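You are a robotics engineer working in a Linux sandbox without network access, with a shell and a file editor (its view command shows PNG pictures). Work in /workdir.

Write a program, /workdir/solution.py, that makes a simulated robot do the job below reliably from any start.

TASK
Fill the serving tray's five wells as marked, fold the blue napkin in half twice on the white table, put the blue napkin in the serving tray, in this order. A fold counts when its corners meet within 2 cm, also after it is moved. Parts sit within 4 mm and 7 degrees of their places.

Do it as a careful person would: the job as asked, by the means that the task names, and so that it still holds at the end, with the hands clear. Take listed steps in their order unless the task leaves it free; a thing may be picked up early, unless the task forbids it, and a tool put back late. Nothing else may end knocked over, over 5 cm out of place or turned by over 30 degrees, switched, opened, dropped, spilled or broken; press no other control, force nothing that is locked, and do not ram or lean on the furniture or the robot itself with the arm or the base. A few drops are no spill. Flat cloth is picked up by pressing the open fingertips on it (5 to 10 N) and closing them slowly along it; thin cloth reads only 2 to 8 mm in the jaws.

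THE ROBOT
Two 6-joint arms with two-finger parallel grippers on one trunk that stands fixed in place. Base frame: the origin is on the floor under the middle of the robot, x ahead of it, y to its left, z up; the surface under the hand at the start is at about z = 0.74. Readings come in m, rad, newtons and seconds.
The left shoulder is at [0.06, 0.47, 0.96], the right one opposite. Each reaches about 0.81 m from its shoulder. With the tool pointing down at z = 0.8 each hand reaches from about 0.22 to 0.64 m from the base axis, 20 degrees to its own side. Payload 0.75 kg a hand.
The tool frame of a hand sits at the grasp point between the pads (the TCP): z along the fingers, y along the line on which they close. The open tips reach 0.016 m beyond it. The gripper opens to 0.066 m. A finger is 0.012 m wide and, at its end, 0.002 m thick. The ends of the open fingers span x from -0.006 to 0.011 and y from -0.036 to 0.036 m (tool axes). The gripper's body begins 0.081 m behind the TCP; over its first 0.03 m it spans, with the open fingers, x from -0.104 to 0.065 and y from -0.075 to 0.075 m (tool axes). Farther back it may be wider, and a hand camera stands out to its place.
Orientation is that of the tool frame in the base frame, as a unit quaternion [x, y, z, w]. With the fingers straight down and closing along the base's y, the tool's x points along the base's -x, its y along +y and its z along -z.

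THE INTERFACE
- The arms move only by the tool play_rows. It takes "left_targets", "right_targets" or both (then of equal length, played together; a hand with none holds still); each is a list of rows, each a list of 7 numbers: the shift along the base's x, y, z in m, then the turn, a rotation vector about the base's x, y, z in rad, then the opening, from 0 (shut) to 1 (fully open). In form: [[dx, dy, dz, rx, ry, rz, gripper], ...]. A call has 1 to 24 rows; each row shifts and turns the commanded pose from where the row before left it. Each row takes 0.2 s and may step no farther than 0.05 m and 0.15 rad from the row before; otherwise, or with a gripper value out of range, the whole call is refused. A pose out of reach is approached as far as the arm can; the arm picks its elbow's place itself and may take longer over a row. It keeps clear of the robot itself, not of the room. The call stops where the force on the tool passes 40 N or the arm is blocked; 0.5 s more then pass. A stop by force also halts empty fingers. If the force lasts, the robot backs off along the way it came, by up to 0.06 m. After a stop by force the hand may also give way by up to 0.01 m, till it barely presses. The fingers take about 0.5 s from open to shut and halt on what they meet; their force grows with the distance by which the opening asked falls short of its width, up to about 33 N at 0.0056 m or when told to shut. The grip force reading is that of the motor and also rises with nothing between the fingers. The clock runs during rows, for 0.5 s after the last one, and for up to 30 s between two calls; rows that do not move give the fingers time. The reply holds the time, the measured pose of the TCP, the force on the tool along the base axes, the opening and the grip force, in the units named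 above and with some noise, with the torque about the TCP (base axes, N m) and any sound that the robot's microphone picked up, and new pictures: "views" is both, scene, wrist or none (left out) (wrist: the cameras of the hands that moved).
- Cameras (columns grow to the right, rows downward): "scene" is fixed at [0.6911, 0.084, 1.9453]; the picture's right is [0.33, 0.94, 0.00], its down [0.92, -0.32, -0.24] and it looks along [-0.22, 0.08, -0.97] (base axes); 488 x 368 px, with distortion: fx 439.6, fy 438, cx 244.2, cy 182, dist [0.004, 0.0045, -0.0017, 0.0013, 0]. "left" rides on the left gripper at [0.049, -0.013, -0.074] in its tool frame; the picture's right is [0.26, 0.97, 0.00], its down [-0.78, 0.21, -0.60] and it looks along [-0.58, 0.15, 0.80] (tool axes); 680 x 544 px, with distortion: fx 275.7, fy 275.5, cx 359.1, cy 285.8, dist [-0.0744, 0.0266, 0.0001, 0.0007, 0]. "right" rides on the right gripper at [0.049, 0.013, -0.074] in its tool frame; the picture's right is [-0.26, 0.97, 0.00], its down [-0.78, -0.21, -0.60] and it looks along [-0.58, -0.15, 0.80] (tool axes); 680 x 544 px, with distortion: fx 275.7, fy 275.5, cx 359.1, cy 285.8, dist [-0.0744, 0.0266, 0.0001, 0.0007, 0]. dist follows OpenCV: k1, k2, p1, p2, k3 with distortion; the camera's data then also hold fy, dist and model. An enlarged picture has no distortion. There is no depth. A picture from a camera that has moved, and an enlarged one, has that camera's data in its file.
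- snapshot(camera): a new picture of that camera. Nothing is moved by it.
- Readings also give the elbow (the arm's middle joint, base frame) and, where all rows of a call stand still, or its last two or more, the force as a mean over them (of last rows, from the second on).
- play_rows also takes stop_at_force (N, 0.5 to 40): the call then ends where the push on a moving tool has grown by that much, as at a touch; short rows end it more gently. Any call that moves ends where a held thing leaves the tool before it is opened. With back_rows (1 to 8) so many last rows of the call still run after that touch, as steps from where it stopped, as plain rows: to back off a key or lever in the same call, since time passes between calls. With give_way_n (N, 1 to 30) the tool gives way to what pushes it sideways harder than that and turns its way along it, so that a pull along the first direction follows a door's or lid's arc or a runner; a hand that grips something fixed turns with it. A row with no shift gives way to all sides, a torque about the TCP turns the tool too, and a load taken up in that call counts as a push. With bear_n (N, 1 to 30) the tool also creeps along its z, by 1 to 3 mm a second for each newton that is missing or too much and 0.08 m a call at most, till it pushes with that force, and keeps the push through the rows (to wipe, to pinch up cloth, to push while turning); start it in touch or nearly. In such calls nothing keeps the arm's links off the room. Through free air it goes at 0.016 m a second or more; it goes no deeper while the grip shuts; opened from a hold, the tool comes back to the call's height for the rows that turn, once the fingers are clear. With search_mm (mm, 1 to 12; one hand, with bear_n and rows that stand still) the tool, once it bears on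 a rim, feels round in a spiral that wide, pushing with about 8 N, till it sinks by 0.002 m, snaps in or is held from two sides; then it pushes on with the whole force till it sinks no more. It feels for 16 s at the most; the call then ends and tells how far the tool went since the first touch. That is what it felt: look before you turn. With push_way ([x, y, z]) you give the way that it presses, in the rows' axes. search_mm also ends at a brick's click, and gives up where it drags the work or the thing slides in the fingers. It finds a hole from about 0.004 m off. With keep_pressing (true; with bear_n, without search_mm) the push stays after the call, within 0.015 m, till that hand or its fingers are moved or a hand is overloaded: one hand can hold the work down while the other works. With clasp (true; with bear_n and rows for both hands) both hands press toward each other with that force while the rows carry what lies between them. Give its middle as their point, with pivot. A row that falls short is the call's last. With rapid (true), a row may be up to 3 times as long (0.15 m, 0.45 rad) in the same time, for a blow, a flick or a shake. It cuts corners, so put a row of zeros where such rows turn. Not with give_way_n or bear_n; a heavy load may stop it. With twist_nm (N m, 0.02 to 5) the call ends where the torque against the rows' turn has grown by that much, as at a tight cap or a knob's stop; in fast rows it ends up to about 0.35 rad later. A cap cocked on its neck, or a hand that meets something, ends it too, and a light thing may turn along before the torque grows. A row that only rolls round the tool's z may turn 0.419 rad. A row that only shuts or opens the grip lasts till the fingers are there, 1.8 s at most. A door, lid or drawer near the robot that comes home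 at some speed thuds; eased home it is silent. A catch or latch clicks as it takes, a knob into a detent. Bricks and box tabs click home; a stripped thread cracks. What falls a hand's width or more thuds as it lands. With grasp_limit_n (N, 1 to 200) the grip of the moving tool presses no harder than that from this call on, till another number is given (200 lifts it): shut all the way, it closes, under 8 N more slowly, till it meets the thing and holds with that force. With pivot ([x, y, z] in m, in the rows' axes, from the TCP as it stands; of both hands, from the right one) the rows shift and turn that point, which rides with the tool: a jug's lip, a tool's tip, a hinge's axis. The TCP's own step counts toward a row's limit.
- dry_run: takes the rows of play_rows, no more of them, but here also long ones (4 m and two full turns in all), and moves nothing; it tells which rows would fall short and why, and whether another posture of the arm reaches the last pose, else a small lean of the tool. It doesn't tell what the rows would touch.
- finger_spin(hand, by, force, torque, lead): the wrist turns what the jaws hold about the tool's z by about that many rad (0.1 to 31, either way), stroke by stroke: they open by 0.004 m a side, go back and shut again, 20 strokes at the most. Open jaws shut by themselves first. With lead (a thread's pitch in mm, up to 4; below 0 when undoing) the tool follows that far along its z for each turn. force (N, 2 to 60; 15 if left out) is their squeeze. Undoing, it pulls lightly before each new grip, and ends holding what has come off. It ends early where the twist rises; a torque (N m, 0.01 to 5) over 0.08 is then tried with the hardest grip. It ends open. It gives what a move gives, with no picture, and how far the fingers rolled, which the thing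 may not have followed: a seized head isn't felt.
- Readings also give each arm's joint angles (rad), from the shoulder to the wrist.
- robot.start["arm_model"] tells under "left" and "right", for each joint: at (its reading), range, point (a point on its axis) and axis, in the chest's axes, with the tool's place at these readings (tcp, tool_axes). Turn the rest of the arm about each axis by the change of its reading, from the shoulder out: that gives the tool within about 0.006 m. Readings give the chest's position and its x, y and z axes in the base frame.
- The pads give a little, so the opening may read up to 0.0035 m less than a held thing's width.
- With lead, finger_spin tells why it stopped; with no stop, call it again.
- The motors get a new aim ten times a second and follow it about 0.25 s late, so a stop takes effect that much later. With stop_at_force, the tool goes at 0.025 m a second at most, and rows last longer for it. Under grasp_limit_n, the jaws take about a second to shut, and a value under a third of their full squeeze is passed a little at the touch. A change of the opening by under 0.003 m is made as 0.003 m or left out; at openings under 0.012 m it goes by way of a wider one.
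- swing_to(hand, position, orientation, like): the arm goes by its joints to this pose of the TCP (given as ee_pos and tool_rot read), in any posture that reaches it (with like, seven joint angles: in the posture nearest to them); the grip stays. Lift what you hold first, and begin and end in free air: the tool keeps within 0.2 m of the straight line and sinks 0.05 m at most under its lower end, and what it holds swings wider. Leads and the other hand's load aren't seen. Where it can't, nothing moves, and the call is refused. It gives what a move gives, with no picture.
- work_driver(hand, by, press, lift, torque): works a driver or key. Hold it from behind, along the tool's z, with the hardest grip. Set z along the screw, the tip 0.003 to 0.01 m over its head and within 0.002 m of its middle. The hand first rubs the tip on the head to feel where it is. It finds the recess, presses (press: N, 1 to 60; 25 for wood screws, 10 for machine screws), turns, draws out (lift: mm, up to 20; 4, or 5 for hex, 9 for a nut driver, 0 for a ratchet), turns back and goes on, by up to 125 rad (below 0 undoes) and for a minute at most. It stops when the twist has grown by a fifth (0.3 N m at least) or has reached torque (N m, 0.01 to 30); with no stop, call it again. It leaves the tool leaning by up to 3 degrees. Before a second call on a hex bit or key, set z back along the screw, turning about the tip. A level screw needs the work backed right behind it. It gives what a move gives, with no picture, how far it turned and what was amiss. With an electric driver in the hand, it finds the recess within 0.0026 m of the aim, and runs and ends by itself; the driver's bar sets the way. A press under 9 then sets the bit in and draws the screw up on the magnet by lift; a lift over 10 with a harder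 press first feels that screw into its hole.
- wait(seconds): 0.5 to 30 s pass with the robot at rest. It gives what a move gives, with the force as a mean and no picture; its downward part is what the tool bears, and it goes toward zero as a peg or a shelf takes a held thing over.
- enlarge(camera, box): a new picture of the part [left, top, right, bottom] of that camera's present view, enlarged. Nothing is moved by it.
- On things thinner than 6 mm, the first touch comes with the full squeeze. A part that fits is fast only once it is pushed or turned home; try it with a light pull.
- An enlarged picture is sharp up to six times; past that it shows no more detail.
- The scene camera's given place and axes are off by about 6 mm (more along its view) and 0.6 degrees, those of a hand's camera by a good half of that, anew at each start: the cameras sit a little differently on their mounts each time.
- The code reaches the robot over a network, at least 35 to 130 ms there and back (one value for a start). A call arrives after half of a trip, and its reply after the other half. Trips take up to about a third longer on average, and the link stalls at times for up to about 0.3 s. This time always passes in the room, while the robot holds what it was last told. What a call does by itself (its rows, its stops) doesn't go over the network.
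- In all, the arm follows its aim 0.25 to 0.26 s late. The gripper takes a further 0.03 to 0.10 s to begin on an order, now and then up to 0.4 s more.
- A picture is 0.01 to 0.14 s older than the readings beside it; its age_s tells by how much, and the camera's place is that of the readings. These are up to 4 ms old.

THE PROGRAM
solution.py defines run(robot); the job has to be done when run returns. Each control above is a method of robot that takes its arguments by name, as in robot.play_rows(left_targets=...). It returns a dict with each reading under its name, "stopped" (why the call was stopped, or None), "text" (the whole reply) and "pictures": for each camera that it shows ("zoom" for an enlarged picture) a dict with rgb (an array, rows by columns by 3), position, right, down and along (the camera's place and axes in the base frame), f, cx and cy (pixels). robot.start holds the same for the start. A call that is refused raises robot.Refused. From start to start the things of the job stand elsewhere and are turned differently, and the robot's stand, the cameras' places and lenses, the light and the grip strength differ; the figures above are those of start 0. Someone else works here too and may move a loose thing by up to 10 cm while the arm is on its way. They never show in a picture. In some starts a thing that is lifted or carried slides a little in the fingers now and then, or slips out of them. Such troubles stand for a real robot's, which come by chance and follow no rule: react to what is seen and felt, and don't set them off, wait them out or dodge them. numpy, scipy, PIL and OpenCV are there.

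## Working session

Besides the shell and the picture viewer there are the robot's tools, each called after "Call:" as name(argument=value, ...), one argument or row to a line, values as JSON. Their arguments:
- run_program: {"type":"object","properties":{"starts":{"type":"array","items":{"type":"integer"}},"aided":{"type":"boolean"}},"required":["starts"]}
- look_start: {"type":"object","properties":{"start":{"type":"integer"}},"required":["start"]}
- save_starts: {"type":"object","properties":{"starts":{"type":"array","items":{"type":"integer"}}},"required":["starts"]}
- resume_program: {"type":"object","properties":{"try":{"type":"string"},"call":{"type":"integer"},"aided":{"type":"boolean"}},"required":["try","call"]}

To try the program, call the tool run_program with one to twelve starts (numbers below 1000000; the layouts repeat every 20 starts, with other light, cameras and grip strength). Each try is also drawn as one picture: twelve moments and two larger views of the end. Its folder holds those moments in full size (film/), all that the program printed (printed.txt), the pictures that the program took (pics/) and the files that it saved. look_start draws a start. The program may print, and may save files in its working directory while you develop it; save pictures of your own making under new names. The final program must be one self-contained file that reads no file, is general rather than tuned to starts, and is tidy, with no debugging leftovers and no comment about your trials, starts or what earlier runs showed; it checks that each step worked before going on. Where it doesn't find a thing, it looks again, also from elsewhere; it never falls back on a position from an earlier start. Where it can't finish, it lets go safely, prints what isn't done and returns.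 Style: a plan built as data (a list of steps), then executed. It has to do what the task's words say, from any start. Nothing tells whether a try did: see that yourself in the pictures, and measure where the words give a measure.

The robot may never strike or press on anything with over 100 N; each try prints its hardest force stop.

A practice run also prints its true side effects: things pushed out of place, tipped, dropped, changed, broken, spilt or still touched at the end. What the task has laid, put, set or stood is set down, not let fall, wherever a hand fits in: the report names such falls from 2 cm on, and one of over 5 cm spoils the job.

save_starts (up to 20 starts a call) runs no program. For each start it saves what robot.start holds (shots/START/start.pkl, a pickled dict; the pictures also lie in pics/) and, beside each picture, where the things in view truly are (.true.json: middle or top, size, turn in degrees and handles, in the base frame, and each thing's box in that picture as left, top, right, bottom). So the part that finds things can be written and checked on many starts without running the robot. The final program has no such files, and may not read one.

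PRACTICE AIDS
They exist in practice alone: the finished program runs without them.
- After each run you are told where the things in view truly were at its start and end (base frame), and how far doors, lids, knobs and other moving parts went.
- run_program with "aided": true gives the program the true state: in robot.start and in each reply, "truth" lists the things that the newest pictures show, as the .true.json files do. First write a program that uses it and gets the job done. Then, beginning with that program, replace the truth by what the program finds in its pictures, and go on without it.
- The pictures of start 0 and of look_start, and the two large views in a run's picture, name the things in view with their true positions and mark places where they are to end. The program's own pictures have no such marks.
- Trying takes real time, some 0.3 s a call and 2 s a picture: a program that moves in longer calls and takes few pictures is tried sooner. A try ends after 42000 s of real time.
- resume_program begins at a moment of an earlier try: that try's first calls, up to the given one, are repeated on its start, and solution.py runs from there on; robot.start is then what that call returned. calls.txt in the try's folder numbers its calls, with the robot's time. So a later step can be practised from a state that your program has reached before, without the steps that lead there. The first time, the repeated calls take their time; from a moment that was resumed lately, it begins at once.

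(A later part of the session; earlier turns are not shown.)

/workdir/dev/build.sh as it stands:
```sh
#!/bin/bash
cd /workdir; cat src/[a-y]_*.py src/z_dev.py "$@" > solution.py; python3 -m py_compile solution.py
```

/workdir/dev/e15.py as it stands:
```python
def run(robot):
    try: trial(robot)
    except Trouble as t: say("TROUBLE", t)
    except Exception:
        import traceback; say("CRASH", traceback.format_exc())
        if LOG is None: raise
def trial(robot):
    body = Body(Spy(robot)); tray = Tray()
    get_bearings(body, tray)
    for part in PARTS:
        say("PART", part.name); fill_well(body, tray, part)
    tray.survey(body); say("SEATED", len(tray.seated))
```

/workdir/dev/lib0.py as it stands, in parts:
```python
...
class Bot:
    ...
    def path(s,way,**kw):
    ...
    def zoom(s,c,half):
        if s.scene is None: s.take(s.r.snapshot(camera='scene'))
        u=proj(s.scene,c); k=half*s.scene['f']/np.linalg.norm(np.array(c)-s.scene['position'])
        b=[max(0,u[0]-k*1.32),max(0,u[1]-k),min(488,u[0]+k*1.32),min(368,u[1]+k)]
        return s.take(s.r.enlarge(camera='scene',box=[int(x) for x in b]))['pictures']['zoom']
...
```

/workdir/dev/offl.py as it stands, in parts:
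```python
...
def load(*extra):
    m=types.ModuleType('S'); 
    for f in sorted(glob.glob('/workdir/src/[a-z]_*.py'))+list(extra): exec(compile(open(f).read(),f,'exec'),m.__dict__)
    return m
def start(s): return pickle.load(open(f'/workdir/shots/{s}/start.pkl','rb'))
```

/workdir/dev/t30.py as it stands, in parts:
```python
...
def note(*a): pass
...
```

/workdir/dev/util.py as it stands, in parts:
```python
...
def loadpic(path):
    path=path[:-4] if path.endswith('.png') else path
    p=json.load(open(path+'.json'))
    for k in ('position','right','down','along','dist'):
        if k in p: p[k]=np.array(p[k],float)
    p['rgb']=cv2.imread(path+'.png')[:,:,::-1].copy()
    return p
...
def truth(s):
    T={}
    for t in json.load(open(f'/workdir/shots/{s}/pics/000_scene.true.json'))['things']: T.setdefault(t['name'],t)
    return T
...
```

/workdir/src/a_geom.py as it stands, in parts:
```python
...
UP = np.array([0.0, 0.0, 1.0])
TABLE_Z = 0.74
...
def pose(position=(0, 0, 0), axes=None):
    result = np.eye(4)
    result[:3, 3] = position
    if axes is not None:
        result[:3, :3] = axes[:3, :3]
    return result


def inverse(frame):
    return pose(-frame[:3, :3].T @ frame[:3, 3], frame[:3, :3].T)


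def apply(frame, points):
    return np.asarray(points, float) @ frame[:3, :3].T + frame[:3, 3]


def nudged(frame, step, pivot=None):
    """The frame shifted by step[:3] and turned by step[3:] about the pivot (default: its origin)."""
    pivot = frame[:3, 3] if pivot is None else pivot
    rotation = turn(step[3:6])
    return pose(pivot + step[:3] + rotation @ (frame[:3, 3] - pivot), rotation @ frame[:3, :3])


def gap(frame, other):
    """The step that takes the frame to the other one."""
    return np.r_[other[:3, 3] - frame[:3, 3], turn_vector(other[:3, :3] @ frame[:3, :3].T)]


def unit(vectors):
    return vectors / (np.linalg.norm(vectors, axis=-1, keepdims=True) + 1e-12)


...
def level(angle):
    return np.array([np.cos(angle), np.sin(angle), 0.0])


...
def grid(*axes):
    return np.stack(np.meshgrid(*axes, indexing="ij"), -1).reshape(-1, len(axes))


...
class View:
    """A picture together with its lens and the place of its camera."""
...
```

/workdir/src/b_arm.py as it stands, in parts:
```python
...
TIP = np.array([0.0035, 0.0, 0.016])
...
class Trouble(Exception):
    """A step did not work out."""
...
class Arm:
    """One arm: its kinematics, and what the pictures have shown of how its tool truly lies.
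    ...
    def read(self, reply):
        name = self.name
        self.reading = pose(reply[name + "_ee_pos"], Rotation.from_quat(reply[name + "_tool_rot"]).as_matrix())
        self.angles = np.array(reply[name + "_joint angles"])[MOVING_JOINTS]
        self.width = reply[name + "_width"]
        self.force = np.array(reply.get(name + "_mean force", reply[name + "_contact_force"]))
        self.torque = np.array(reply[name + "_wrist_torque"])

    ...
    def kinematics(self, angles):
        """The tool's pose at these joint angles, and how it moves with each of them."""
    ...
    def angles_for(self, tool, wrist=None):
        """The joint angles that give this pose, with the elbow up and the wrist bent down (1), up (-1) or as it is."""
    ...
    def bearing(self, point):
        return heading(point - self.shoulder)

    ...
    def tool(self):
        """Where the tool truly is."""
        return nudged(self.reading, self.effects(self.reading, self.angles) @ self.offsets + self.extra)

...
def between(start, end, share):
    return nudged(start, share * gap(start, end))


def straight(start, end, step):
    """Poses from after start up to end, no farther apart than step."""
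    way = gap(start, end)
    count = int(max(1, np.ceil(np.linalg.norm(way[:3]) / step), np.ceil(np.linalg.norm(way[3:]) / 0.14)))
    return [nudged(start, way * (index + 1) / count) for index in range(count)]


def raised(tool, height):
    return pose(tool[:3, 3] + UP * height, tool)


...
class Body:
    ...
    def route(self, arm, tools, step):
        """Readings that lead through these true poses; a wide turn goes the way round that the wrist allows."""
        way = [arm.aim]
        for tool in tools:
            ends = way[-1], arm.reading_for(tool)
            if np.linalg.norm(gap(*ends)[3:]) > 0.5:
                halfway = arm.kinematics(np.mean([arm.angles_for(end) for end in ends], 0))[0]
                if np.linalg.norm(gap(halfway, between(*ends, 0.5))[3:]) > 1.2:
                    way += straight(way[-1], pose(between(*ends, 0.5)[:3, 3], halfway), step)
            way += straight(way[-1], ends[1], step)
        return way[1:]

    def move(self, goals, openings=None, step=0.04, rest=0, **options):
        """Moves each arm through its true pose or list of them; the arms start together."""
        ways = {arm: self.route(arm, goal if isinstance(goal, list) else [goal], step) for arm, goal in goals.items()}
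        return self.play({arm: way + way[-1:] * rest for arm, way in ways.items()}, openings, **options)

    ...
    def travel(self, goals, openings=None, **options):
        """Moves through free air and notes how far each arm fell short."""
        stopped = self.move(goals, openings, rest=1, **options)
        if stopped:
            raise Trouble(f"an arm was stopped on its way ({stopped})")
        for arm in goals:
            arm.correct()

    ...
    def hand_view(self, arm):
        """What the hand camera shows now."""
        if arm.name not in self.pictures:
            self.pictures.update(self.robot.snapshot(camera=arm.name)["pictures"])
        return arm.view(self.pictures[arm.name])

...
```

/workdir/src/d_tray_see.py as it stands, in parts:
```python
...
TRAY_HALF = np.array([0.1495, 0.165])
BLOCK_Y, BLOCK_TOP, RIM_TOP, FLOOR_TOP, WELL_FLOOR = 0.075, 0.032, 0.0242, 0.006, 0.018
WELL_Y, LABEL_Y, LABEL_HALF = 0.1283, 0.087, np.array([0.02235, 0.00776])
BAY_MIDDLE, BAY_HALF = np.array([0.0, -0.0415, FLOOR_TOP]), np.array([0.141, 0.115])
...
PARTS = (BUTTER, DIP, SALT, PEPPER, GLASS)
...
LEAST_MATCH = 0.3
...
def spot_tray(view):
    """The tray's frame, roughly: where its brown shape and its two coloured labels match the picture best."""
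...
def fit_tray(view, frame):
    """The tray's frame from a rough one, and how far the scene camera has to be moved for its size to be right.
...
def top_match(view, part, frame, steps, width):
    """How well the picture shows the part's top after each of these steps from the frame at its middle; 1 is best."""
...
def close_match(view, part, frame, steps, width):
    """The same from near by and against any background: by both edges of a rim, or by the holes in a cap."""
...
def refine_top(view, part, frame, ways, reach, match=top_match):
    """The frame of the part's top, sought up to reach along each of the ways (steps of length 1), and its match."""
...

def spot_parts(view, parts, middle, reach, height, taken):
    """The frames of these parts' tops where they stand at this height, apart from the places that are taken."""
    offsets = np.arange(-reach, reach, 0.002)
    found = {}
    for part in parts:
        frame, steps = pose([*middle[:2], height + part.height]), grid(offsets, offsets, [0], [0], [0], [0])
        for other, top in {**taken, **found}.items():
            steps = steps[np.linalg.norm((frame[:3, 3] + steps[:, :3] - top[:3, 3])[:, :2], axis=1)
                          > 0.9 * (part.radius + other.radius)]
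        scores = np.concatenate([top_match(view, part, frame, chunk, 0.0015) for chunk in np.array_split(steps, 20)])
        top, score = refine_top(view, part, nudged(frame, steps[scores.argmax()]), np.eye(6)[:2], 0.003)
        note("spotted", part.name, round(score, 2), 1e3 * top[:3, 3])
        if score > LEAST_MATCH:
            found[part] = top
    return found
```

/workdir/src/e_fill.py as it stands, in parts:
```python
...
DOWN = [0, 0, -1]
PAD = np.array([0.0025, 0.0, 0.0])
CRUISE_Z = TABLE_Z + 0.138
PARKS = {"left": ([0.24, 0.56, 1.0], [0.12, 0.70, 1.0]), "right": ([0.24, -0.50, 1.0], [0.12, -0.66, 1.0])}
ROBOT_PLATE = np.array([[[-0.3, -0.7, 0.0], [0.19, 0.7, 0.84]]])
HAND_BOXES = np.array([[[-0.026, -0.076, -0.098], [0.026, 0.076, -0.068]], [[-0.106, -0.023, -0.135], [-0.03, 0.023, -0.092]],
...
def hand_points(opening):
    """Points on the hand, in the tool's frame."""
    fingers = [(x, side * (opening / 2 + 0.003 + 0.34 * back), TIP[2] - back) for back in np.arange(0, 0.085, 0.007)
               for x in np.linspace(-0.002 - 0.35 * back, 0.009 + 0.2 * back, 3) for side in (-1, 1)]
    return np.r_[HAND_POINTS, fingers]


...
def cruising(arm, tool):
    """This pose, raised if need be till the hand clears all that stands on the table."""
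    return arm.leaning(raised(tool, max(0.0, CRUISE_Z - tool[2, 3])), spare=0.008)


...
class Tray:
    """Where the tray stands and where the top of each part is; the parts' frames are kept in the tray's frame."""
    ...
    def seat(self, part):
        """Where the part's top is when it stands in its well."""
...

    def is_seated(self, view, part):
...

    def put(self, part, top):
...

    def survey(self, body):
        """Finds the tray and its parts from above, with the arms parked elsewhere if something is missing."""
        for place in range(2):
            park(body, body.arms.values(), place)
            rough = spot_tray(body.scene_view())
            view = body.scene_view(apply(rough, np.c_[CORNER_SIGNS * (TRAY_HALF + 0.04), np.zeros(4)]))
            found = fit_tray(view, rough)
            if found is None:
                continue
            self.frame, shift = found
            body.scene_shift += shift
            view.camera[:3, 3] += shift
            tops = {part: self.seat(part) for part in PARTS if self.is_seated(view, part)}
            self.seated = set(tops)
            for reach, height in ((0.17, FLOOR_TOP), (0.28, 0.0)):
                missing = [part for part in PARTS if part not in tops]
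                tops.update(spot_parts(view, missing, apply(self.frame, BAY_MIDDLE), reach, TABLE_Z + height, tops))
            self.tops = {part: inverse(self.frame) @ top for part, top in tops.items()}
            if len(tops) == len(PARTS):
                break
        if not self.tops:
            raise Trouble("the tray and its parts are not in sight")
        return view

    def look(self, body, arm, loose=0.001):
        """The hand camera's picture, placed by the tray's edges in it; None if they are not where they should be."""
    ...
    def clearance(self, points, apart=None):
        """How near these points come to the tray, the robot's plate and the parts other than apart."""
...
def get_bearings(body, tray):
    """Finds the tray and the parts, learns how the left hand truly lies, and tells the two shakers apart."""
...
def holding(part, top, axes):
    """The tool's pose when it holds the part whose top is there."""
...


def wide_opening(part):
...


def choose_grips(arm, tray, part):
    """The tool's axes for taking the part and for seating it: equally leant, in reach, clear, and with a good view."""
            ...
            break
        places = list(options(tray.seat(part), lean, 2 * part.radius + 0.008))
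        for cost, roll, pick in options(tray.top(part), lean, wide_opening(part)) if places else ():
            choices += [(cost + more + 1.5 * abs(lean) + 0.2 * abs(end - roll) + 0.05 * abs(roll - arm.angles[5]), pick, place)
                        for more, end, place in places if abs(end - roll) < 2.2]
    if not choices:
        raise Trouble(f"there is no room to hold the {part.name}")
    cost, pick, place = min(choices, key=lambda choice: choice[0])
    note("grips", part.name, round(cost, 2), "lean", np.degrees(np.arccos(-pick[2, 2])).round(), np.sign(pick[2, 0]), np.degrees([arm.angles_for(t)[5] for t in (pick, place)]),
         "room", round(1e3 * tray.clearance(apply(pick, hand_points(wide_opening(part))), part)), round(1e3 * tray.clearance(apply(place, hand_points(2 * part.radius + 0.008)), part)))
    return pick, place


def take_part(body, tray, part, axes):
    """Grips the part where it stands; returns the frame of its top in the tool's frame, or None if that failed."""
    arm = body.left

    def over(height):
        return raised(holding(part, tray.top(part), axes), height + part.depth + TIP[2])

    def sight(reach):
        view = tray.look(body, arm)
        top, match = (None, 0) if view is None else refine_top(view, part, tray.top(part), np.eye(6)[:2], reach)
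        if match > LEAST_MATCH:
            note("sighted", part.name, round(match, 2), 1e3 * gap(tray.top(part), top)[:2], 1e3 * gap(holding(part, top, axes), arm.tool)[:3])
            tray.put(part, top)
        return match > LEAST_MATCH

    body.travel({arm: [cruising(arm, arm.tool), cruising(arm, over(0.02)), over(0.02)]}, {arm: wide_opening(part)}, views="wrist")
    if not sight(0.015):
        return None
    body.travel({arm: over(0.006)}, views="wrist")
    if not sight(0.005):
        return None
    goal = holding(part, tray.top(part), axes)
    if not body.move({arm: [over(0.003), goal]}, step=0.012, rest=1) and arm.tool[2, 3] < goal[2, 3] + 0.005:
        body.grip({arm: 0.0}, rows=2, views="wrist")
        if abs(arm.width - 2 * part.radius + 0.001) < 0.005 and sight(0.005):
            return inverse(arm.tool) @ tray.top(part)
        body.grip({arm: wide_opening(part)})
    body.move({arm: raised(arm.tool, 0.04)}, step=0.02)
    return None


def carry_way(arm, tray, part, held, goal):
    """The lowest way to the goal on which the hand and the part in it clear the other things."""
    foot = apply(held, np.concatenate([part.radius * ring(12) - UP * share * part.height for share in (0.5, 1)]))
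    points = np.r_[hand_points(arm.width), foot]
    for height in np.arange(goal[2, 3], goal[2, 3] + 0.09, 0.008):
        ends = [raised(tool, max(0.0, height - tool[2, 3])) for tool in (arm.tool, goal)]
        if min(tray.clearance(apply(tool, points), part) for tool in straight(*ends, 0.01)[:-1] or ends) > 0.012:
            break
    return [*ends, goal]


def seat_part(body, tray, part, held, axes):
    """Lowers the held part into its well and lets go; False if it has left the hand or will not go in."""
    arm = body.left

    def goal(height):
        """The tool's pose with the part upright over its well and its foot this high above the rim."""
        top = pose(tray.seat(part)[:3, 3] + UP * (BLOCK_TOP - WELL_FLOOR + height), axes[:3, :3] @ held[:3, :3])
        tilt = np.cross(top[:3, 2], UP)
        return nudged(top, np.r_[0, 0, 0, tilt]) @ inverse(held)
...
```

```bash
cd /workdir && python3 - <<'E'
p='src/e_fill.py'; s=open(p).read()
a=s.index('def take_part'); b=s.index('def carry_way')
s=s[:a]+'''def take_part(body, tray, part, axes):
    """Grips the part where it stands; returns the frame of its top in the tool's frame, or None if that failed."""
    arm = body.left

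    def over(height):
        return raised(holding(part, tray.top(part), axes), height + part.depth + TIP[2])

    def sight(*searches):
        view, top = tray.look(body, arm) or body.hand_view(arm), tray.top(part)
        for match, reach in searches:
            top, score = refine_top(view, part, top, np.eye(6)[:2], reach, match)
            note("sighted", part.name, round(score, 2), 1e3 * gap(tray.top(part), top)[:2], 1e3 * gap(holding(part, top, axes), arm.tool)[:3])
            if score < LEAST_MATCH:
                return False
        tray.put(part, top)
        return True

    body.travel({arm: [cruising(arm, arm.tool), cruising(arm, over(0.02)), over(0.02)]}, {arm: wide_opening(part)}, views="wrist")
    if not sight((top_match, 0.015)):
        return None
    body.travel({arm: over(0.006)}, views="wrist")
    if not sight((close_match, 0.004)):
        return None
    goal = holding(part, tray.top(part), axes)
    if not body.move({arm: [over(0.003), goal]}, step=0.012, rest=1) and arm.tool[2, 3] < goal[2, 3] + 0.005:
        body.grip({arm: 0.0}, rows=3, views="wrist")
        if abs(arm.width - 2 * part.radius + 0.001) < 0.005 and sight((close_match, 0.005)):
            return inverse(arm.tool) @ tray.top(part)
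        body.grip({arm: wide_opening(part)})
    body.move({arm: raised(arm.tool, 0.04)}, step=0.02)
    return None


'''+s[b:]
a=s.index('def seat_part')
s=s[:a]+'''def has_slid(view, part, top, across):
    """Whether the held part's top is no longer at this frame; across is the line on which the fingers close."""
    ways = np.array([[*np.cross(across, UP), 0, 0, 0], [*UP, 0, 0, 0], [0, 0, 0, *(25 * across)]])
    slid, best = refine_top(view, part, top, ways if part.wall else np.eye(6)[:2], 0.008, close_match)
    same = close_match(view, part, top, np.zeros((1, 6)), 0.0008)[0]
    note("in hand", round(same, 2), round(best, 2), 1e3 * gap(top, slid))
    return same < max(LEAST_MATCH, best - 0.18)


def slant(arm, tray, part, tool):
    """The level direction from which to close in on this pose, so that no joint has to turn back against its friction."""
    outward = level(arm.bearing(tool[:3, 3]))
    rates = np.linalg.inv(arm.kinematics(arm.angles_for(tool))[1])[2, :3]
    ways = [unit(np.sign((rates @ UP) * (rates @ outward)) * outward + side * np.cross(UP, outward)) for side in (-1, 1)]
    points = apply(tool, hand_points(arm.width))
    return max(ways, key=lambda way: tray.clearance(points + 0.008 * way, part))


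def seat_part(body, tray, part, held, axes):
    """Lowers the held part into its well and lets go; False, with the hand raised, if it slides or does not go in."""
    arm = body.left

    def goal(height, aside=0.0):
        """The tool's pose with the part upright over its well and its foot this high above the rim."""
        top = pose(tray.seat(part)[:3, 3] + UP * (BLOCK_TOP - WELL_FLOOR + height) + aside * side, axes[:3, :3] @ held[:3, :3])
        return nudged(top, np.r_[0, 0, 0, np.cross(top[:3, 2], UP)]) @ inverse(held)

    def foot():
        """The place of the part's foot from the middle of the well's rim."""
        tray.put(part, arm.tool @ held)
        view = tray.look(body, arm)
        if view is None or has_slid(view, part, arm.tool @ held, arm.tool[:3, 1]):
            raise Trouble(f"the {part.name} or the tray has moved")
        offset = apply(arm.tool @ held, -UP * part.height) - apply(tray.frame, [part.well_x, WELL_Y, BLOCK_TOP])
        note("foot", part.name, 1e3 * offset)
        return offset

    side = np.zeros(3)
    side = slant(arm, tray, part, goal(0.0))
    try:
        for _ in range(3):
            body.travel({arm: carry_way(arm, tray, part, held, goal(*CLOSING_IN[0]))}, step=0.03, views="wrist")
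            for height, aside in CLOSING_IN[1:]:
                foot()
                body.travel({arm: goal(height, aside)}, views="wrist")
            if np.linalg.norm(foot()[:2]) < 0.0011:
                break
        body.travel({arm: goal(-0.002)}, views="wrist")
        foot()
        body.move({arm: goal(WELL_FLOOR - BLOCK_TOP - 0.0015)}, step=0.004, rest=1, views="wrist")
        if foot()[2] > WELL_FLOOR - BLOCK_TOP + 0.004:
            raise Trouble(f"the {part.name} is caught on the rim")
    except Trouble as trouble:
        note("NOT SEATED", trouble)
        body.move({arm: raised(arm.tool, 0.03)}, step=0.015)
        return False
    body.grip({arm: 2 * part.radius + 0.008}, rows=2)
    body.travel({arm: raised(arm.aim_tool, 0.045)}, step=0.015, views="wrist")
    tray.put(part, tray.seat(part))
    return True


def put_back(body, tray, part, held, grip):
    """Stands the held part where it was taken; grip is the tool's pose of that moment in the tray's frame."""
    arm = body.left
    if arm.width > part.radius and tray.look(body, arm) is None:
        tray.survey(body)
    if arm.width > part.radius:
        body.travel({arm: carry_way(arm, tray, part, held, raised(tray.frame @ grip, 0.045))}, step=0.03)
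        body.travel({arm: raised(tray.frame @ grip, 0.012)}, step=0.015)
        body.grip({arm: 0.0}, rows=7, bear_n=2, push_way=DOWN)
    body.grip({arm: wide_opening(part)}, rows=4)
    body.move({arm: raised(arm.tool, 0.045)}, step=0.015)


def fill_well(body, tray, part):
    """Takes the part to its well; if it is not where it was seen, slides or is lost, it is sought and taken again."""
    arm = body.left
    for attempt in range(6):
        if attempt:
            get_bearings(body, tray)
        if part in tray.tops and part not in tray.seated:
            pick, place = choose_grips(arm, tray, part)
            held = take_part(body, tray, part, pick)
            if held is None:
                continue
            grip = inverse(tray.frame) @ arm.tool
            if not seat_part(body, tray, part, held, place):
                put_back(body, tray, part, held, grip)
            elif tray.is_seated(tray.look(body, arm) or body.hand_view(arm), part):
                tray.seated.add(part)
        if part in tray.seated:
            return
    raise Trouble(f"the {part.name} is not in its well")
'''
s=s.replace('''CRUISE_Z = TABLE_Z + 0.138
''','''CRUISE_Z = TABLE_Z + 0.138
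CLOSING_IN = ((0.021, 0.009), (0.014, 0.0045), (0.009, 0.002), (0.0055, 0.0007), (0.0025, 0.0))
''')
s=s.replace('''            for reach, height in ((0.17, FLOOR_TOP), (0.28, 0.0)):
                missing = [part for part in PARTS if part not in tops]
                tops.update(spot_parts(view, missing, apply(self.frame, BAY_MIDDLE), reach, TABLE_Z + height, tops))
''','''            for reach in (0.17, 0.28):
                missing = [part for part in PARTS if part not in tops]
                tops.update(spot_parts(view, missing, self.frame, reach, tops))
''')
s=s.replace("np.degrees(np.arccos(-pick[2, 2])).round()","np.degrees(np.arccos(min(1, -pick[2, 2]))).round()")
open(p,'w').write(s)

p='src/d_tray_see.py'; s=open(p).read()
a=s.index('def spot_parts')
s=s[:a]+'''def ground_height(points):
    """How high a part stands at these places in the tray's frame: on the table, in the bay, on the block or in a well."""
    on_tray = (abs(points[:, :2]) < TRAY_HALF).all(1)
    in_well = np.min([np.hypot(points[:, 0] - part.well_x, points[:, 1] - WELL_Y) for part in PARTS], 0) < 0.012
    return np.select([in_well, on_tray & (points[:, 1] > BLOCK_Y), on_tray], [WELL_FLOOR + 0.003, BLOCK_TOP, FLOOR_TOP], 0.0)


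def spot_parts(view, parts, tray, reach, taken):
    """The frames of these parts' tops within reach of the tray's bay, apart from the places that are taken."""
    offsets = np.arange(-reach, reach, 0.002)
    places = grid(offsets, offsets, [0]) + BAY_MIDDLE * [1, 1, 0]
    places = apply(tray, places + np.outer(ground_height(places), UP))
    found = {}
    for part in parts:
        free, frame = places, pose(UP * part.height)
        for other, top in {**taken, **found}.items():
            free = free[np.linalg.norm((free - top[:3, 3])[:, :2], axis=1) > 0.9 * (part.radius + other.radius)]
        steps = np.c_[free, 0 * free]
        scores = np.concatenate([top_match(view, part, frame, chunk, 0.0015) for chunk in np.array_split(steps, 20)])
        top, score = refine_top(view, part, nudged(frame, steps[scores.argmax()]), np.eye(6)[:2], 0.003)
        note("spotted", part.name, round(score, 2), 1e3 * top[:3, 3])
        if score > LEAST_MATCH:
            found[part] = top
    return found
'''
open(p,'w').write(s)

p='src/b_arm.py'; s=open(p).read()
old=s[s.index("            if np.linalg.norm(gap(*ends)[3:]) > 0.5:"):s.index("            way += straight(way[-1], ends[1], step)")]
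s=s.replace(old,'''            angles = [arm.angles_for(end) for end in ends]
            stages = int(abs(angles[1][5] - angles[0][5]) // 2.2) * 2
            for share in np.arange(1, stages) / max(stages, 1):
                turned = arm.kinematics(angles[0] + share * (angles[1] - angles[0]))[0]
                way += straight(way[-1], pose(between(*ends, share)[:3, 3], turned), step)
''')
open(p,'w').write(s)
E
cat dev/t25.py; cat dev/fake.py
```

```text
import sys, glob, time; sys.path.insert(0,'dev')
import numpy as np, offl, util
S=offl.load()
for s in range(20):
    st=offl.start(s); v=S.View(st['pictures']['scene']); t=util.truth(s)['serving tray']; t0=time.time()
    f=S.spot_tray(v); print(s,1e3*(f[:2,3]-t['centre'][:2]),np.degrees(S.wrap(S.heading(f[:3,0])-np.radians(t['yaw']))).round(1),round(time.time()-t0,2))
for s in (9,5,0):
    v=S.View(util.loadpic(sorted(glob.glob(f'runs/006_start{s}/pics/*zoom.png'))[0])); T=util.truth(s); t=T['serving tray']; t0=time.time()
    f,sh=S.fit_tray(v,S.spot_tray(v)); v.camera[:3,3]+=sh; print(s,1e3*(f[:2,3]-t['centre'][:2]),np.degrees(S.wrap(S.heading(f[:3,0])-np.radians(t['yaw']))).round(1),1e3*sh)
    for p,top in S.spot_parts(v,S.PARTS,S.apply(f,S.BAY_MIDDLE),0.17,0.746,{}).items(): print(p.name,1e3*S.apply(S.inverse(f),top[:3,3]),round(S.side_light(v,p,top[:3,3]),2))
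    print(time.time()-t0)
"""kinematic stand-in for the robot: checks code paths, reach and clearances"""
import sys, numpy as np, offl, util, cv2
class Fake:
    class Refused(Exception): pass
    def __init__(s, S, n, zooms=()):
        s.S = S; s.start = offl.start(n); s.arms = {h: S.Arm(h, s.start) for h in S.HANDS}; s.cmd = {h: a.reading for h, a in s.arms.items()}; s.w = {h: 0.066 for h in S.HANDS}; s.t = 0; s.zooms = list(zooms); s.n = 0; s.wr = {h: 1 for h in S.HANDS}; s.q = {}
    def reply(s, pictures={}):
        r = dict(t=s.t, text="", stopped=None, pictures=pictures)
        for h, a in s.arms.items():
            q = s.q[h] = a.angles_for(s.cmd[h], s.wr[h]); r.update({h + "_ee_pos": s.cmd[h][:3, 3], h + "_tool_rot": s.S.Rotation.from_matrix(s.cmd[h][:3, :3]).as_quat(), h + "_joint angles": np.insert(q, 2, 0), h + "_width": max(s.w[h], 0.002), h + "_contact_force": [0, 0, 0], h + "_wrist_torque": [0, 0, 0]})
        return r
    def play_rows(s, views=None, bear_n=None, **k):
        S = s.S; s.n += 1; warn = {}
        n = max(len(k.get(h + "_targets", [])) for h in S.HANDS); assert 1 <= n <= 24
        for i in range(n):
            for h, a in s.arms.items():
                if h + "_targets" not in k: continue
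                row = np.array(k[h + "_targets"][i]); assert np.linalg.norm(row[:3]) <= 0.05 and np.linalg.norm(row[3:6]) <= 0.15
                s.cmd[h] = t = S.nudged(s.cmd[h], row[:6]); s.w[h] = row[6] * 0.066
                tips = S.apply(t, S.TIP + np.array([[0, -0.5, 0], [0, 0.5, 0]]) * s.w[h])
                if bear_n: s.cmd[h] = t = S.raised(t, max(-0.004, 0.741 - tips[:, 2].min()))
                p = S.apply(t, S.HAND_POINTS[:500]); s.wr[h] = min((1, -1), key=lambda x: abs(a.angles_for(t, x) - s.q.get(h, a.angles)).max()); q = a.angles_for(t, s.wr[h]); jump = abs(q - s.q.get(h, q)).max(); s.q[h] = q
                for name, bad in (("span", a.span(t) - S.LONGEST_SPAN), ("joints", max((a.limits[:, 0] + 0.08 - q).max(), (q - a.limits[:, 1] + 0.08).max())), ("plate", np.minimum(0.192 - p[:, 0], 0.84 - p[:, 2]).max()), ("table", 0.745 - p[:, 2].min()), ("jump", jump - 0.6), ("singular", 0.15 - abs(q[4]))):
                    if bad > 0: warn[h, name] = max(warn.get((h, name), 0), round(bad, 3))
            c = S.clearance(s.cmd["left"], s.cmd["right"])
            if c < 0.045: warn["hands"] = min(warn.get("hands", 1), round(c, 3))
        s.t += 0.5 + 0.2 * n
        if warn: print("WARN call", s.n, warn)
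        return s.reply({h: s.start["pictures"][h] for h in S.HANDS})
    def swing_to(s, hand, position, orientation, like):
        s.n += 1; s.t += 2; s.cmd[hand] = s.S.pose(position, s.S.Rotation.from_quat(orientation).as_matrix()); s.wr[hand] = np.sign(like[5]); return s.reply()
    def snapshot(s, camera): s.n += 1; return s.reply({camera: s.start["pictures"][camera]})
    def enlarge(s, camera, box):
        s.n += 1; z = s.zooms.pop(0) if len(s.zooms) > 1 else s.zooms[0]; z, shift = z if isinstance(z, tuple) else (z, (0, 0))
        p = util.loadpic(z)
        if len(shift) > 2:
            m = np.array([1, -1, 1]); p = {**p, "position": p["position"] * m, "right": -m * p["right"], "down": m * p["down"], "along": m * p["along"], "rgb": p["rgb"][:, ::-1].copy(), "cx": p["rgb"].shape[1] - 1 - p["cx"]}
        p["position"] = p["position"] + [*shift[:2], 0]; return s.reply({"zoom": p})
```

```bash
cd /workdir && sed -i 's|// 2.2) \* 2|// 1.8) * 2|' src/b_arm.py && python3 - <<'E'
p='src/e_fill.py'; s=open(p).read()
s=s.replace("if view is None or has_slid(","if view is None or arm.width < part.radius or has_slid(")
open(p,'w').write(s)
E
cat > dev/t31.py <<'E'
import sys, glob, time; sys.path.insert(0,'dev')
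import numpy as np, offl, util
S=offl.load()
for s in (9,5):
    v=S.View(util.loadpic(sorted(glob.glob(f'runs/006_start{s}/pics/*zoom.png'))[0])); T=util.truth(s); t=T['serving tray']; t0=time.time()
    f,sh=S.fit_tray(v,S.spot_tray(v)); v.camera[:3,3]+=sh
    tops=S.spot_parts(v,S.PARTS,f,0.17,{}); tray=S.Tray(); tray.frame=f
    for p,top in tops.items(): print(p.name,1e3*S.apply(S.inverse(f),top[:3,3])); tray.put(p,top)
    print(time.time()-t0); arm=S.Arm('left',offl.start(s))
    for p in S.PARTS:
        pick,place=S.choose_grips(arm,tray,p); print(S.slant(arm,tray,p,place))
E
dev/build.sh dev/e15.py && python3 dev/t31.py
```

```text
    tray fit 423 0.99 [ 1.5 -1.6  4.2  0.   0.   3.4]
    spotted butter pot 0.66 [343.8 407.9 788. ]
    spotted dip pot 0.76 [341.3 308.  792. ]
    spotted salt shaker 0.81 [437.7 355.6 799.5]
    spotted pepper shaker 0.8 [440.3 440.8 799.5]
    spotted juice glass 0.81 [435.1 260.5 826. ]
butter pot [ -59.6 -105.4   48. ]
dip pot [  40.2 -105.3   52. ]
salt shaker [ -9.8 -10.2  59.5]
pepper shaker [-95.   -9.9  59.5]
juice glass [ 85.3 -10.3  86. ]
3.206500291824341
    grips butter pot 2.59 lean 0.0 0.0 [-35.4 -31.9] room 20 7
[ 0.5 -0.9  0. ]
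    grips dip pot 2.36 lean 0.0 0.0 [17.7  9.2] room 25 11
[ 0.6 -0.8  0. ]
    grips salt shaker 2.44 lean 8.0 1.0 [-90.2 -92.4] room 23 12
[ 0.4 -0.9  0. ]
    grips pepper shaker 2.07 lean 0.0 0.0 [-103.2 -105.9] room 26 12
[ 0.3 -0.9  0. ]
    grips juice glass 1.73 lean 0.0 0.0 [136.9 133.4] room 51 38
[ 0.7 -0.7  0. ]
    tray fit 380 0.89 [ 3.1  1.6 -4.1  0.   0.  -1. ]
    spotted butter pot 0.74 [577.1 331.8 788. ]
    spotted dip pot 0.68 [593.6 430.7 792. ]
    spotted salt shaker 0.72 [478.3 311.6 799.5]
    spotted pepper shaker 0.72 [491.9 396.  799.5]
    spotted juice glass 0.64 [506.9 490.6 826. ]
butter pot [ -60.6 -104.8   48. ]
dip pot [  39.7 -105.1   52. ]
salt shaker [-96.4 -10.5  59.5]
pepper shaker [-11.  -10.3  59.5]
juice glass [84.8 -9.9 86. ]
3.3788857460021973
    grips butter pot 2.68 lean 0.0 0.0 [134.7 135.6] room 20 7
[ 0.7 -0.8  0. ]
    grips dip pot 2.3 lean 0.0 0.0 [160.1 159.8] room 25 11
[ 0.5 -0.9  0. ]
    grips salt shaker 2.07 lean 0.0 0.0 [80.3 77.6] room 26 12
[ 0.8 -0.6  0. ]
    grips pepper shaker 2.37 lean 8.0 1.0 [49.8 57.2] room 20 12
[ 0.9 -0.5  0. ]
    grips juice glass 1.74 lean 0.0 0.0 [-86.3 -91. ] room 50 38
[ 0.3 -1.   0. ]
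```

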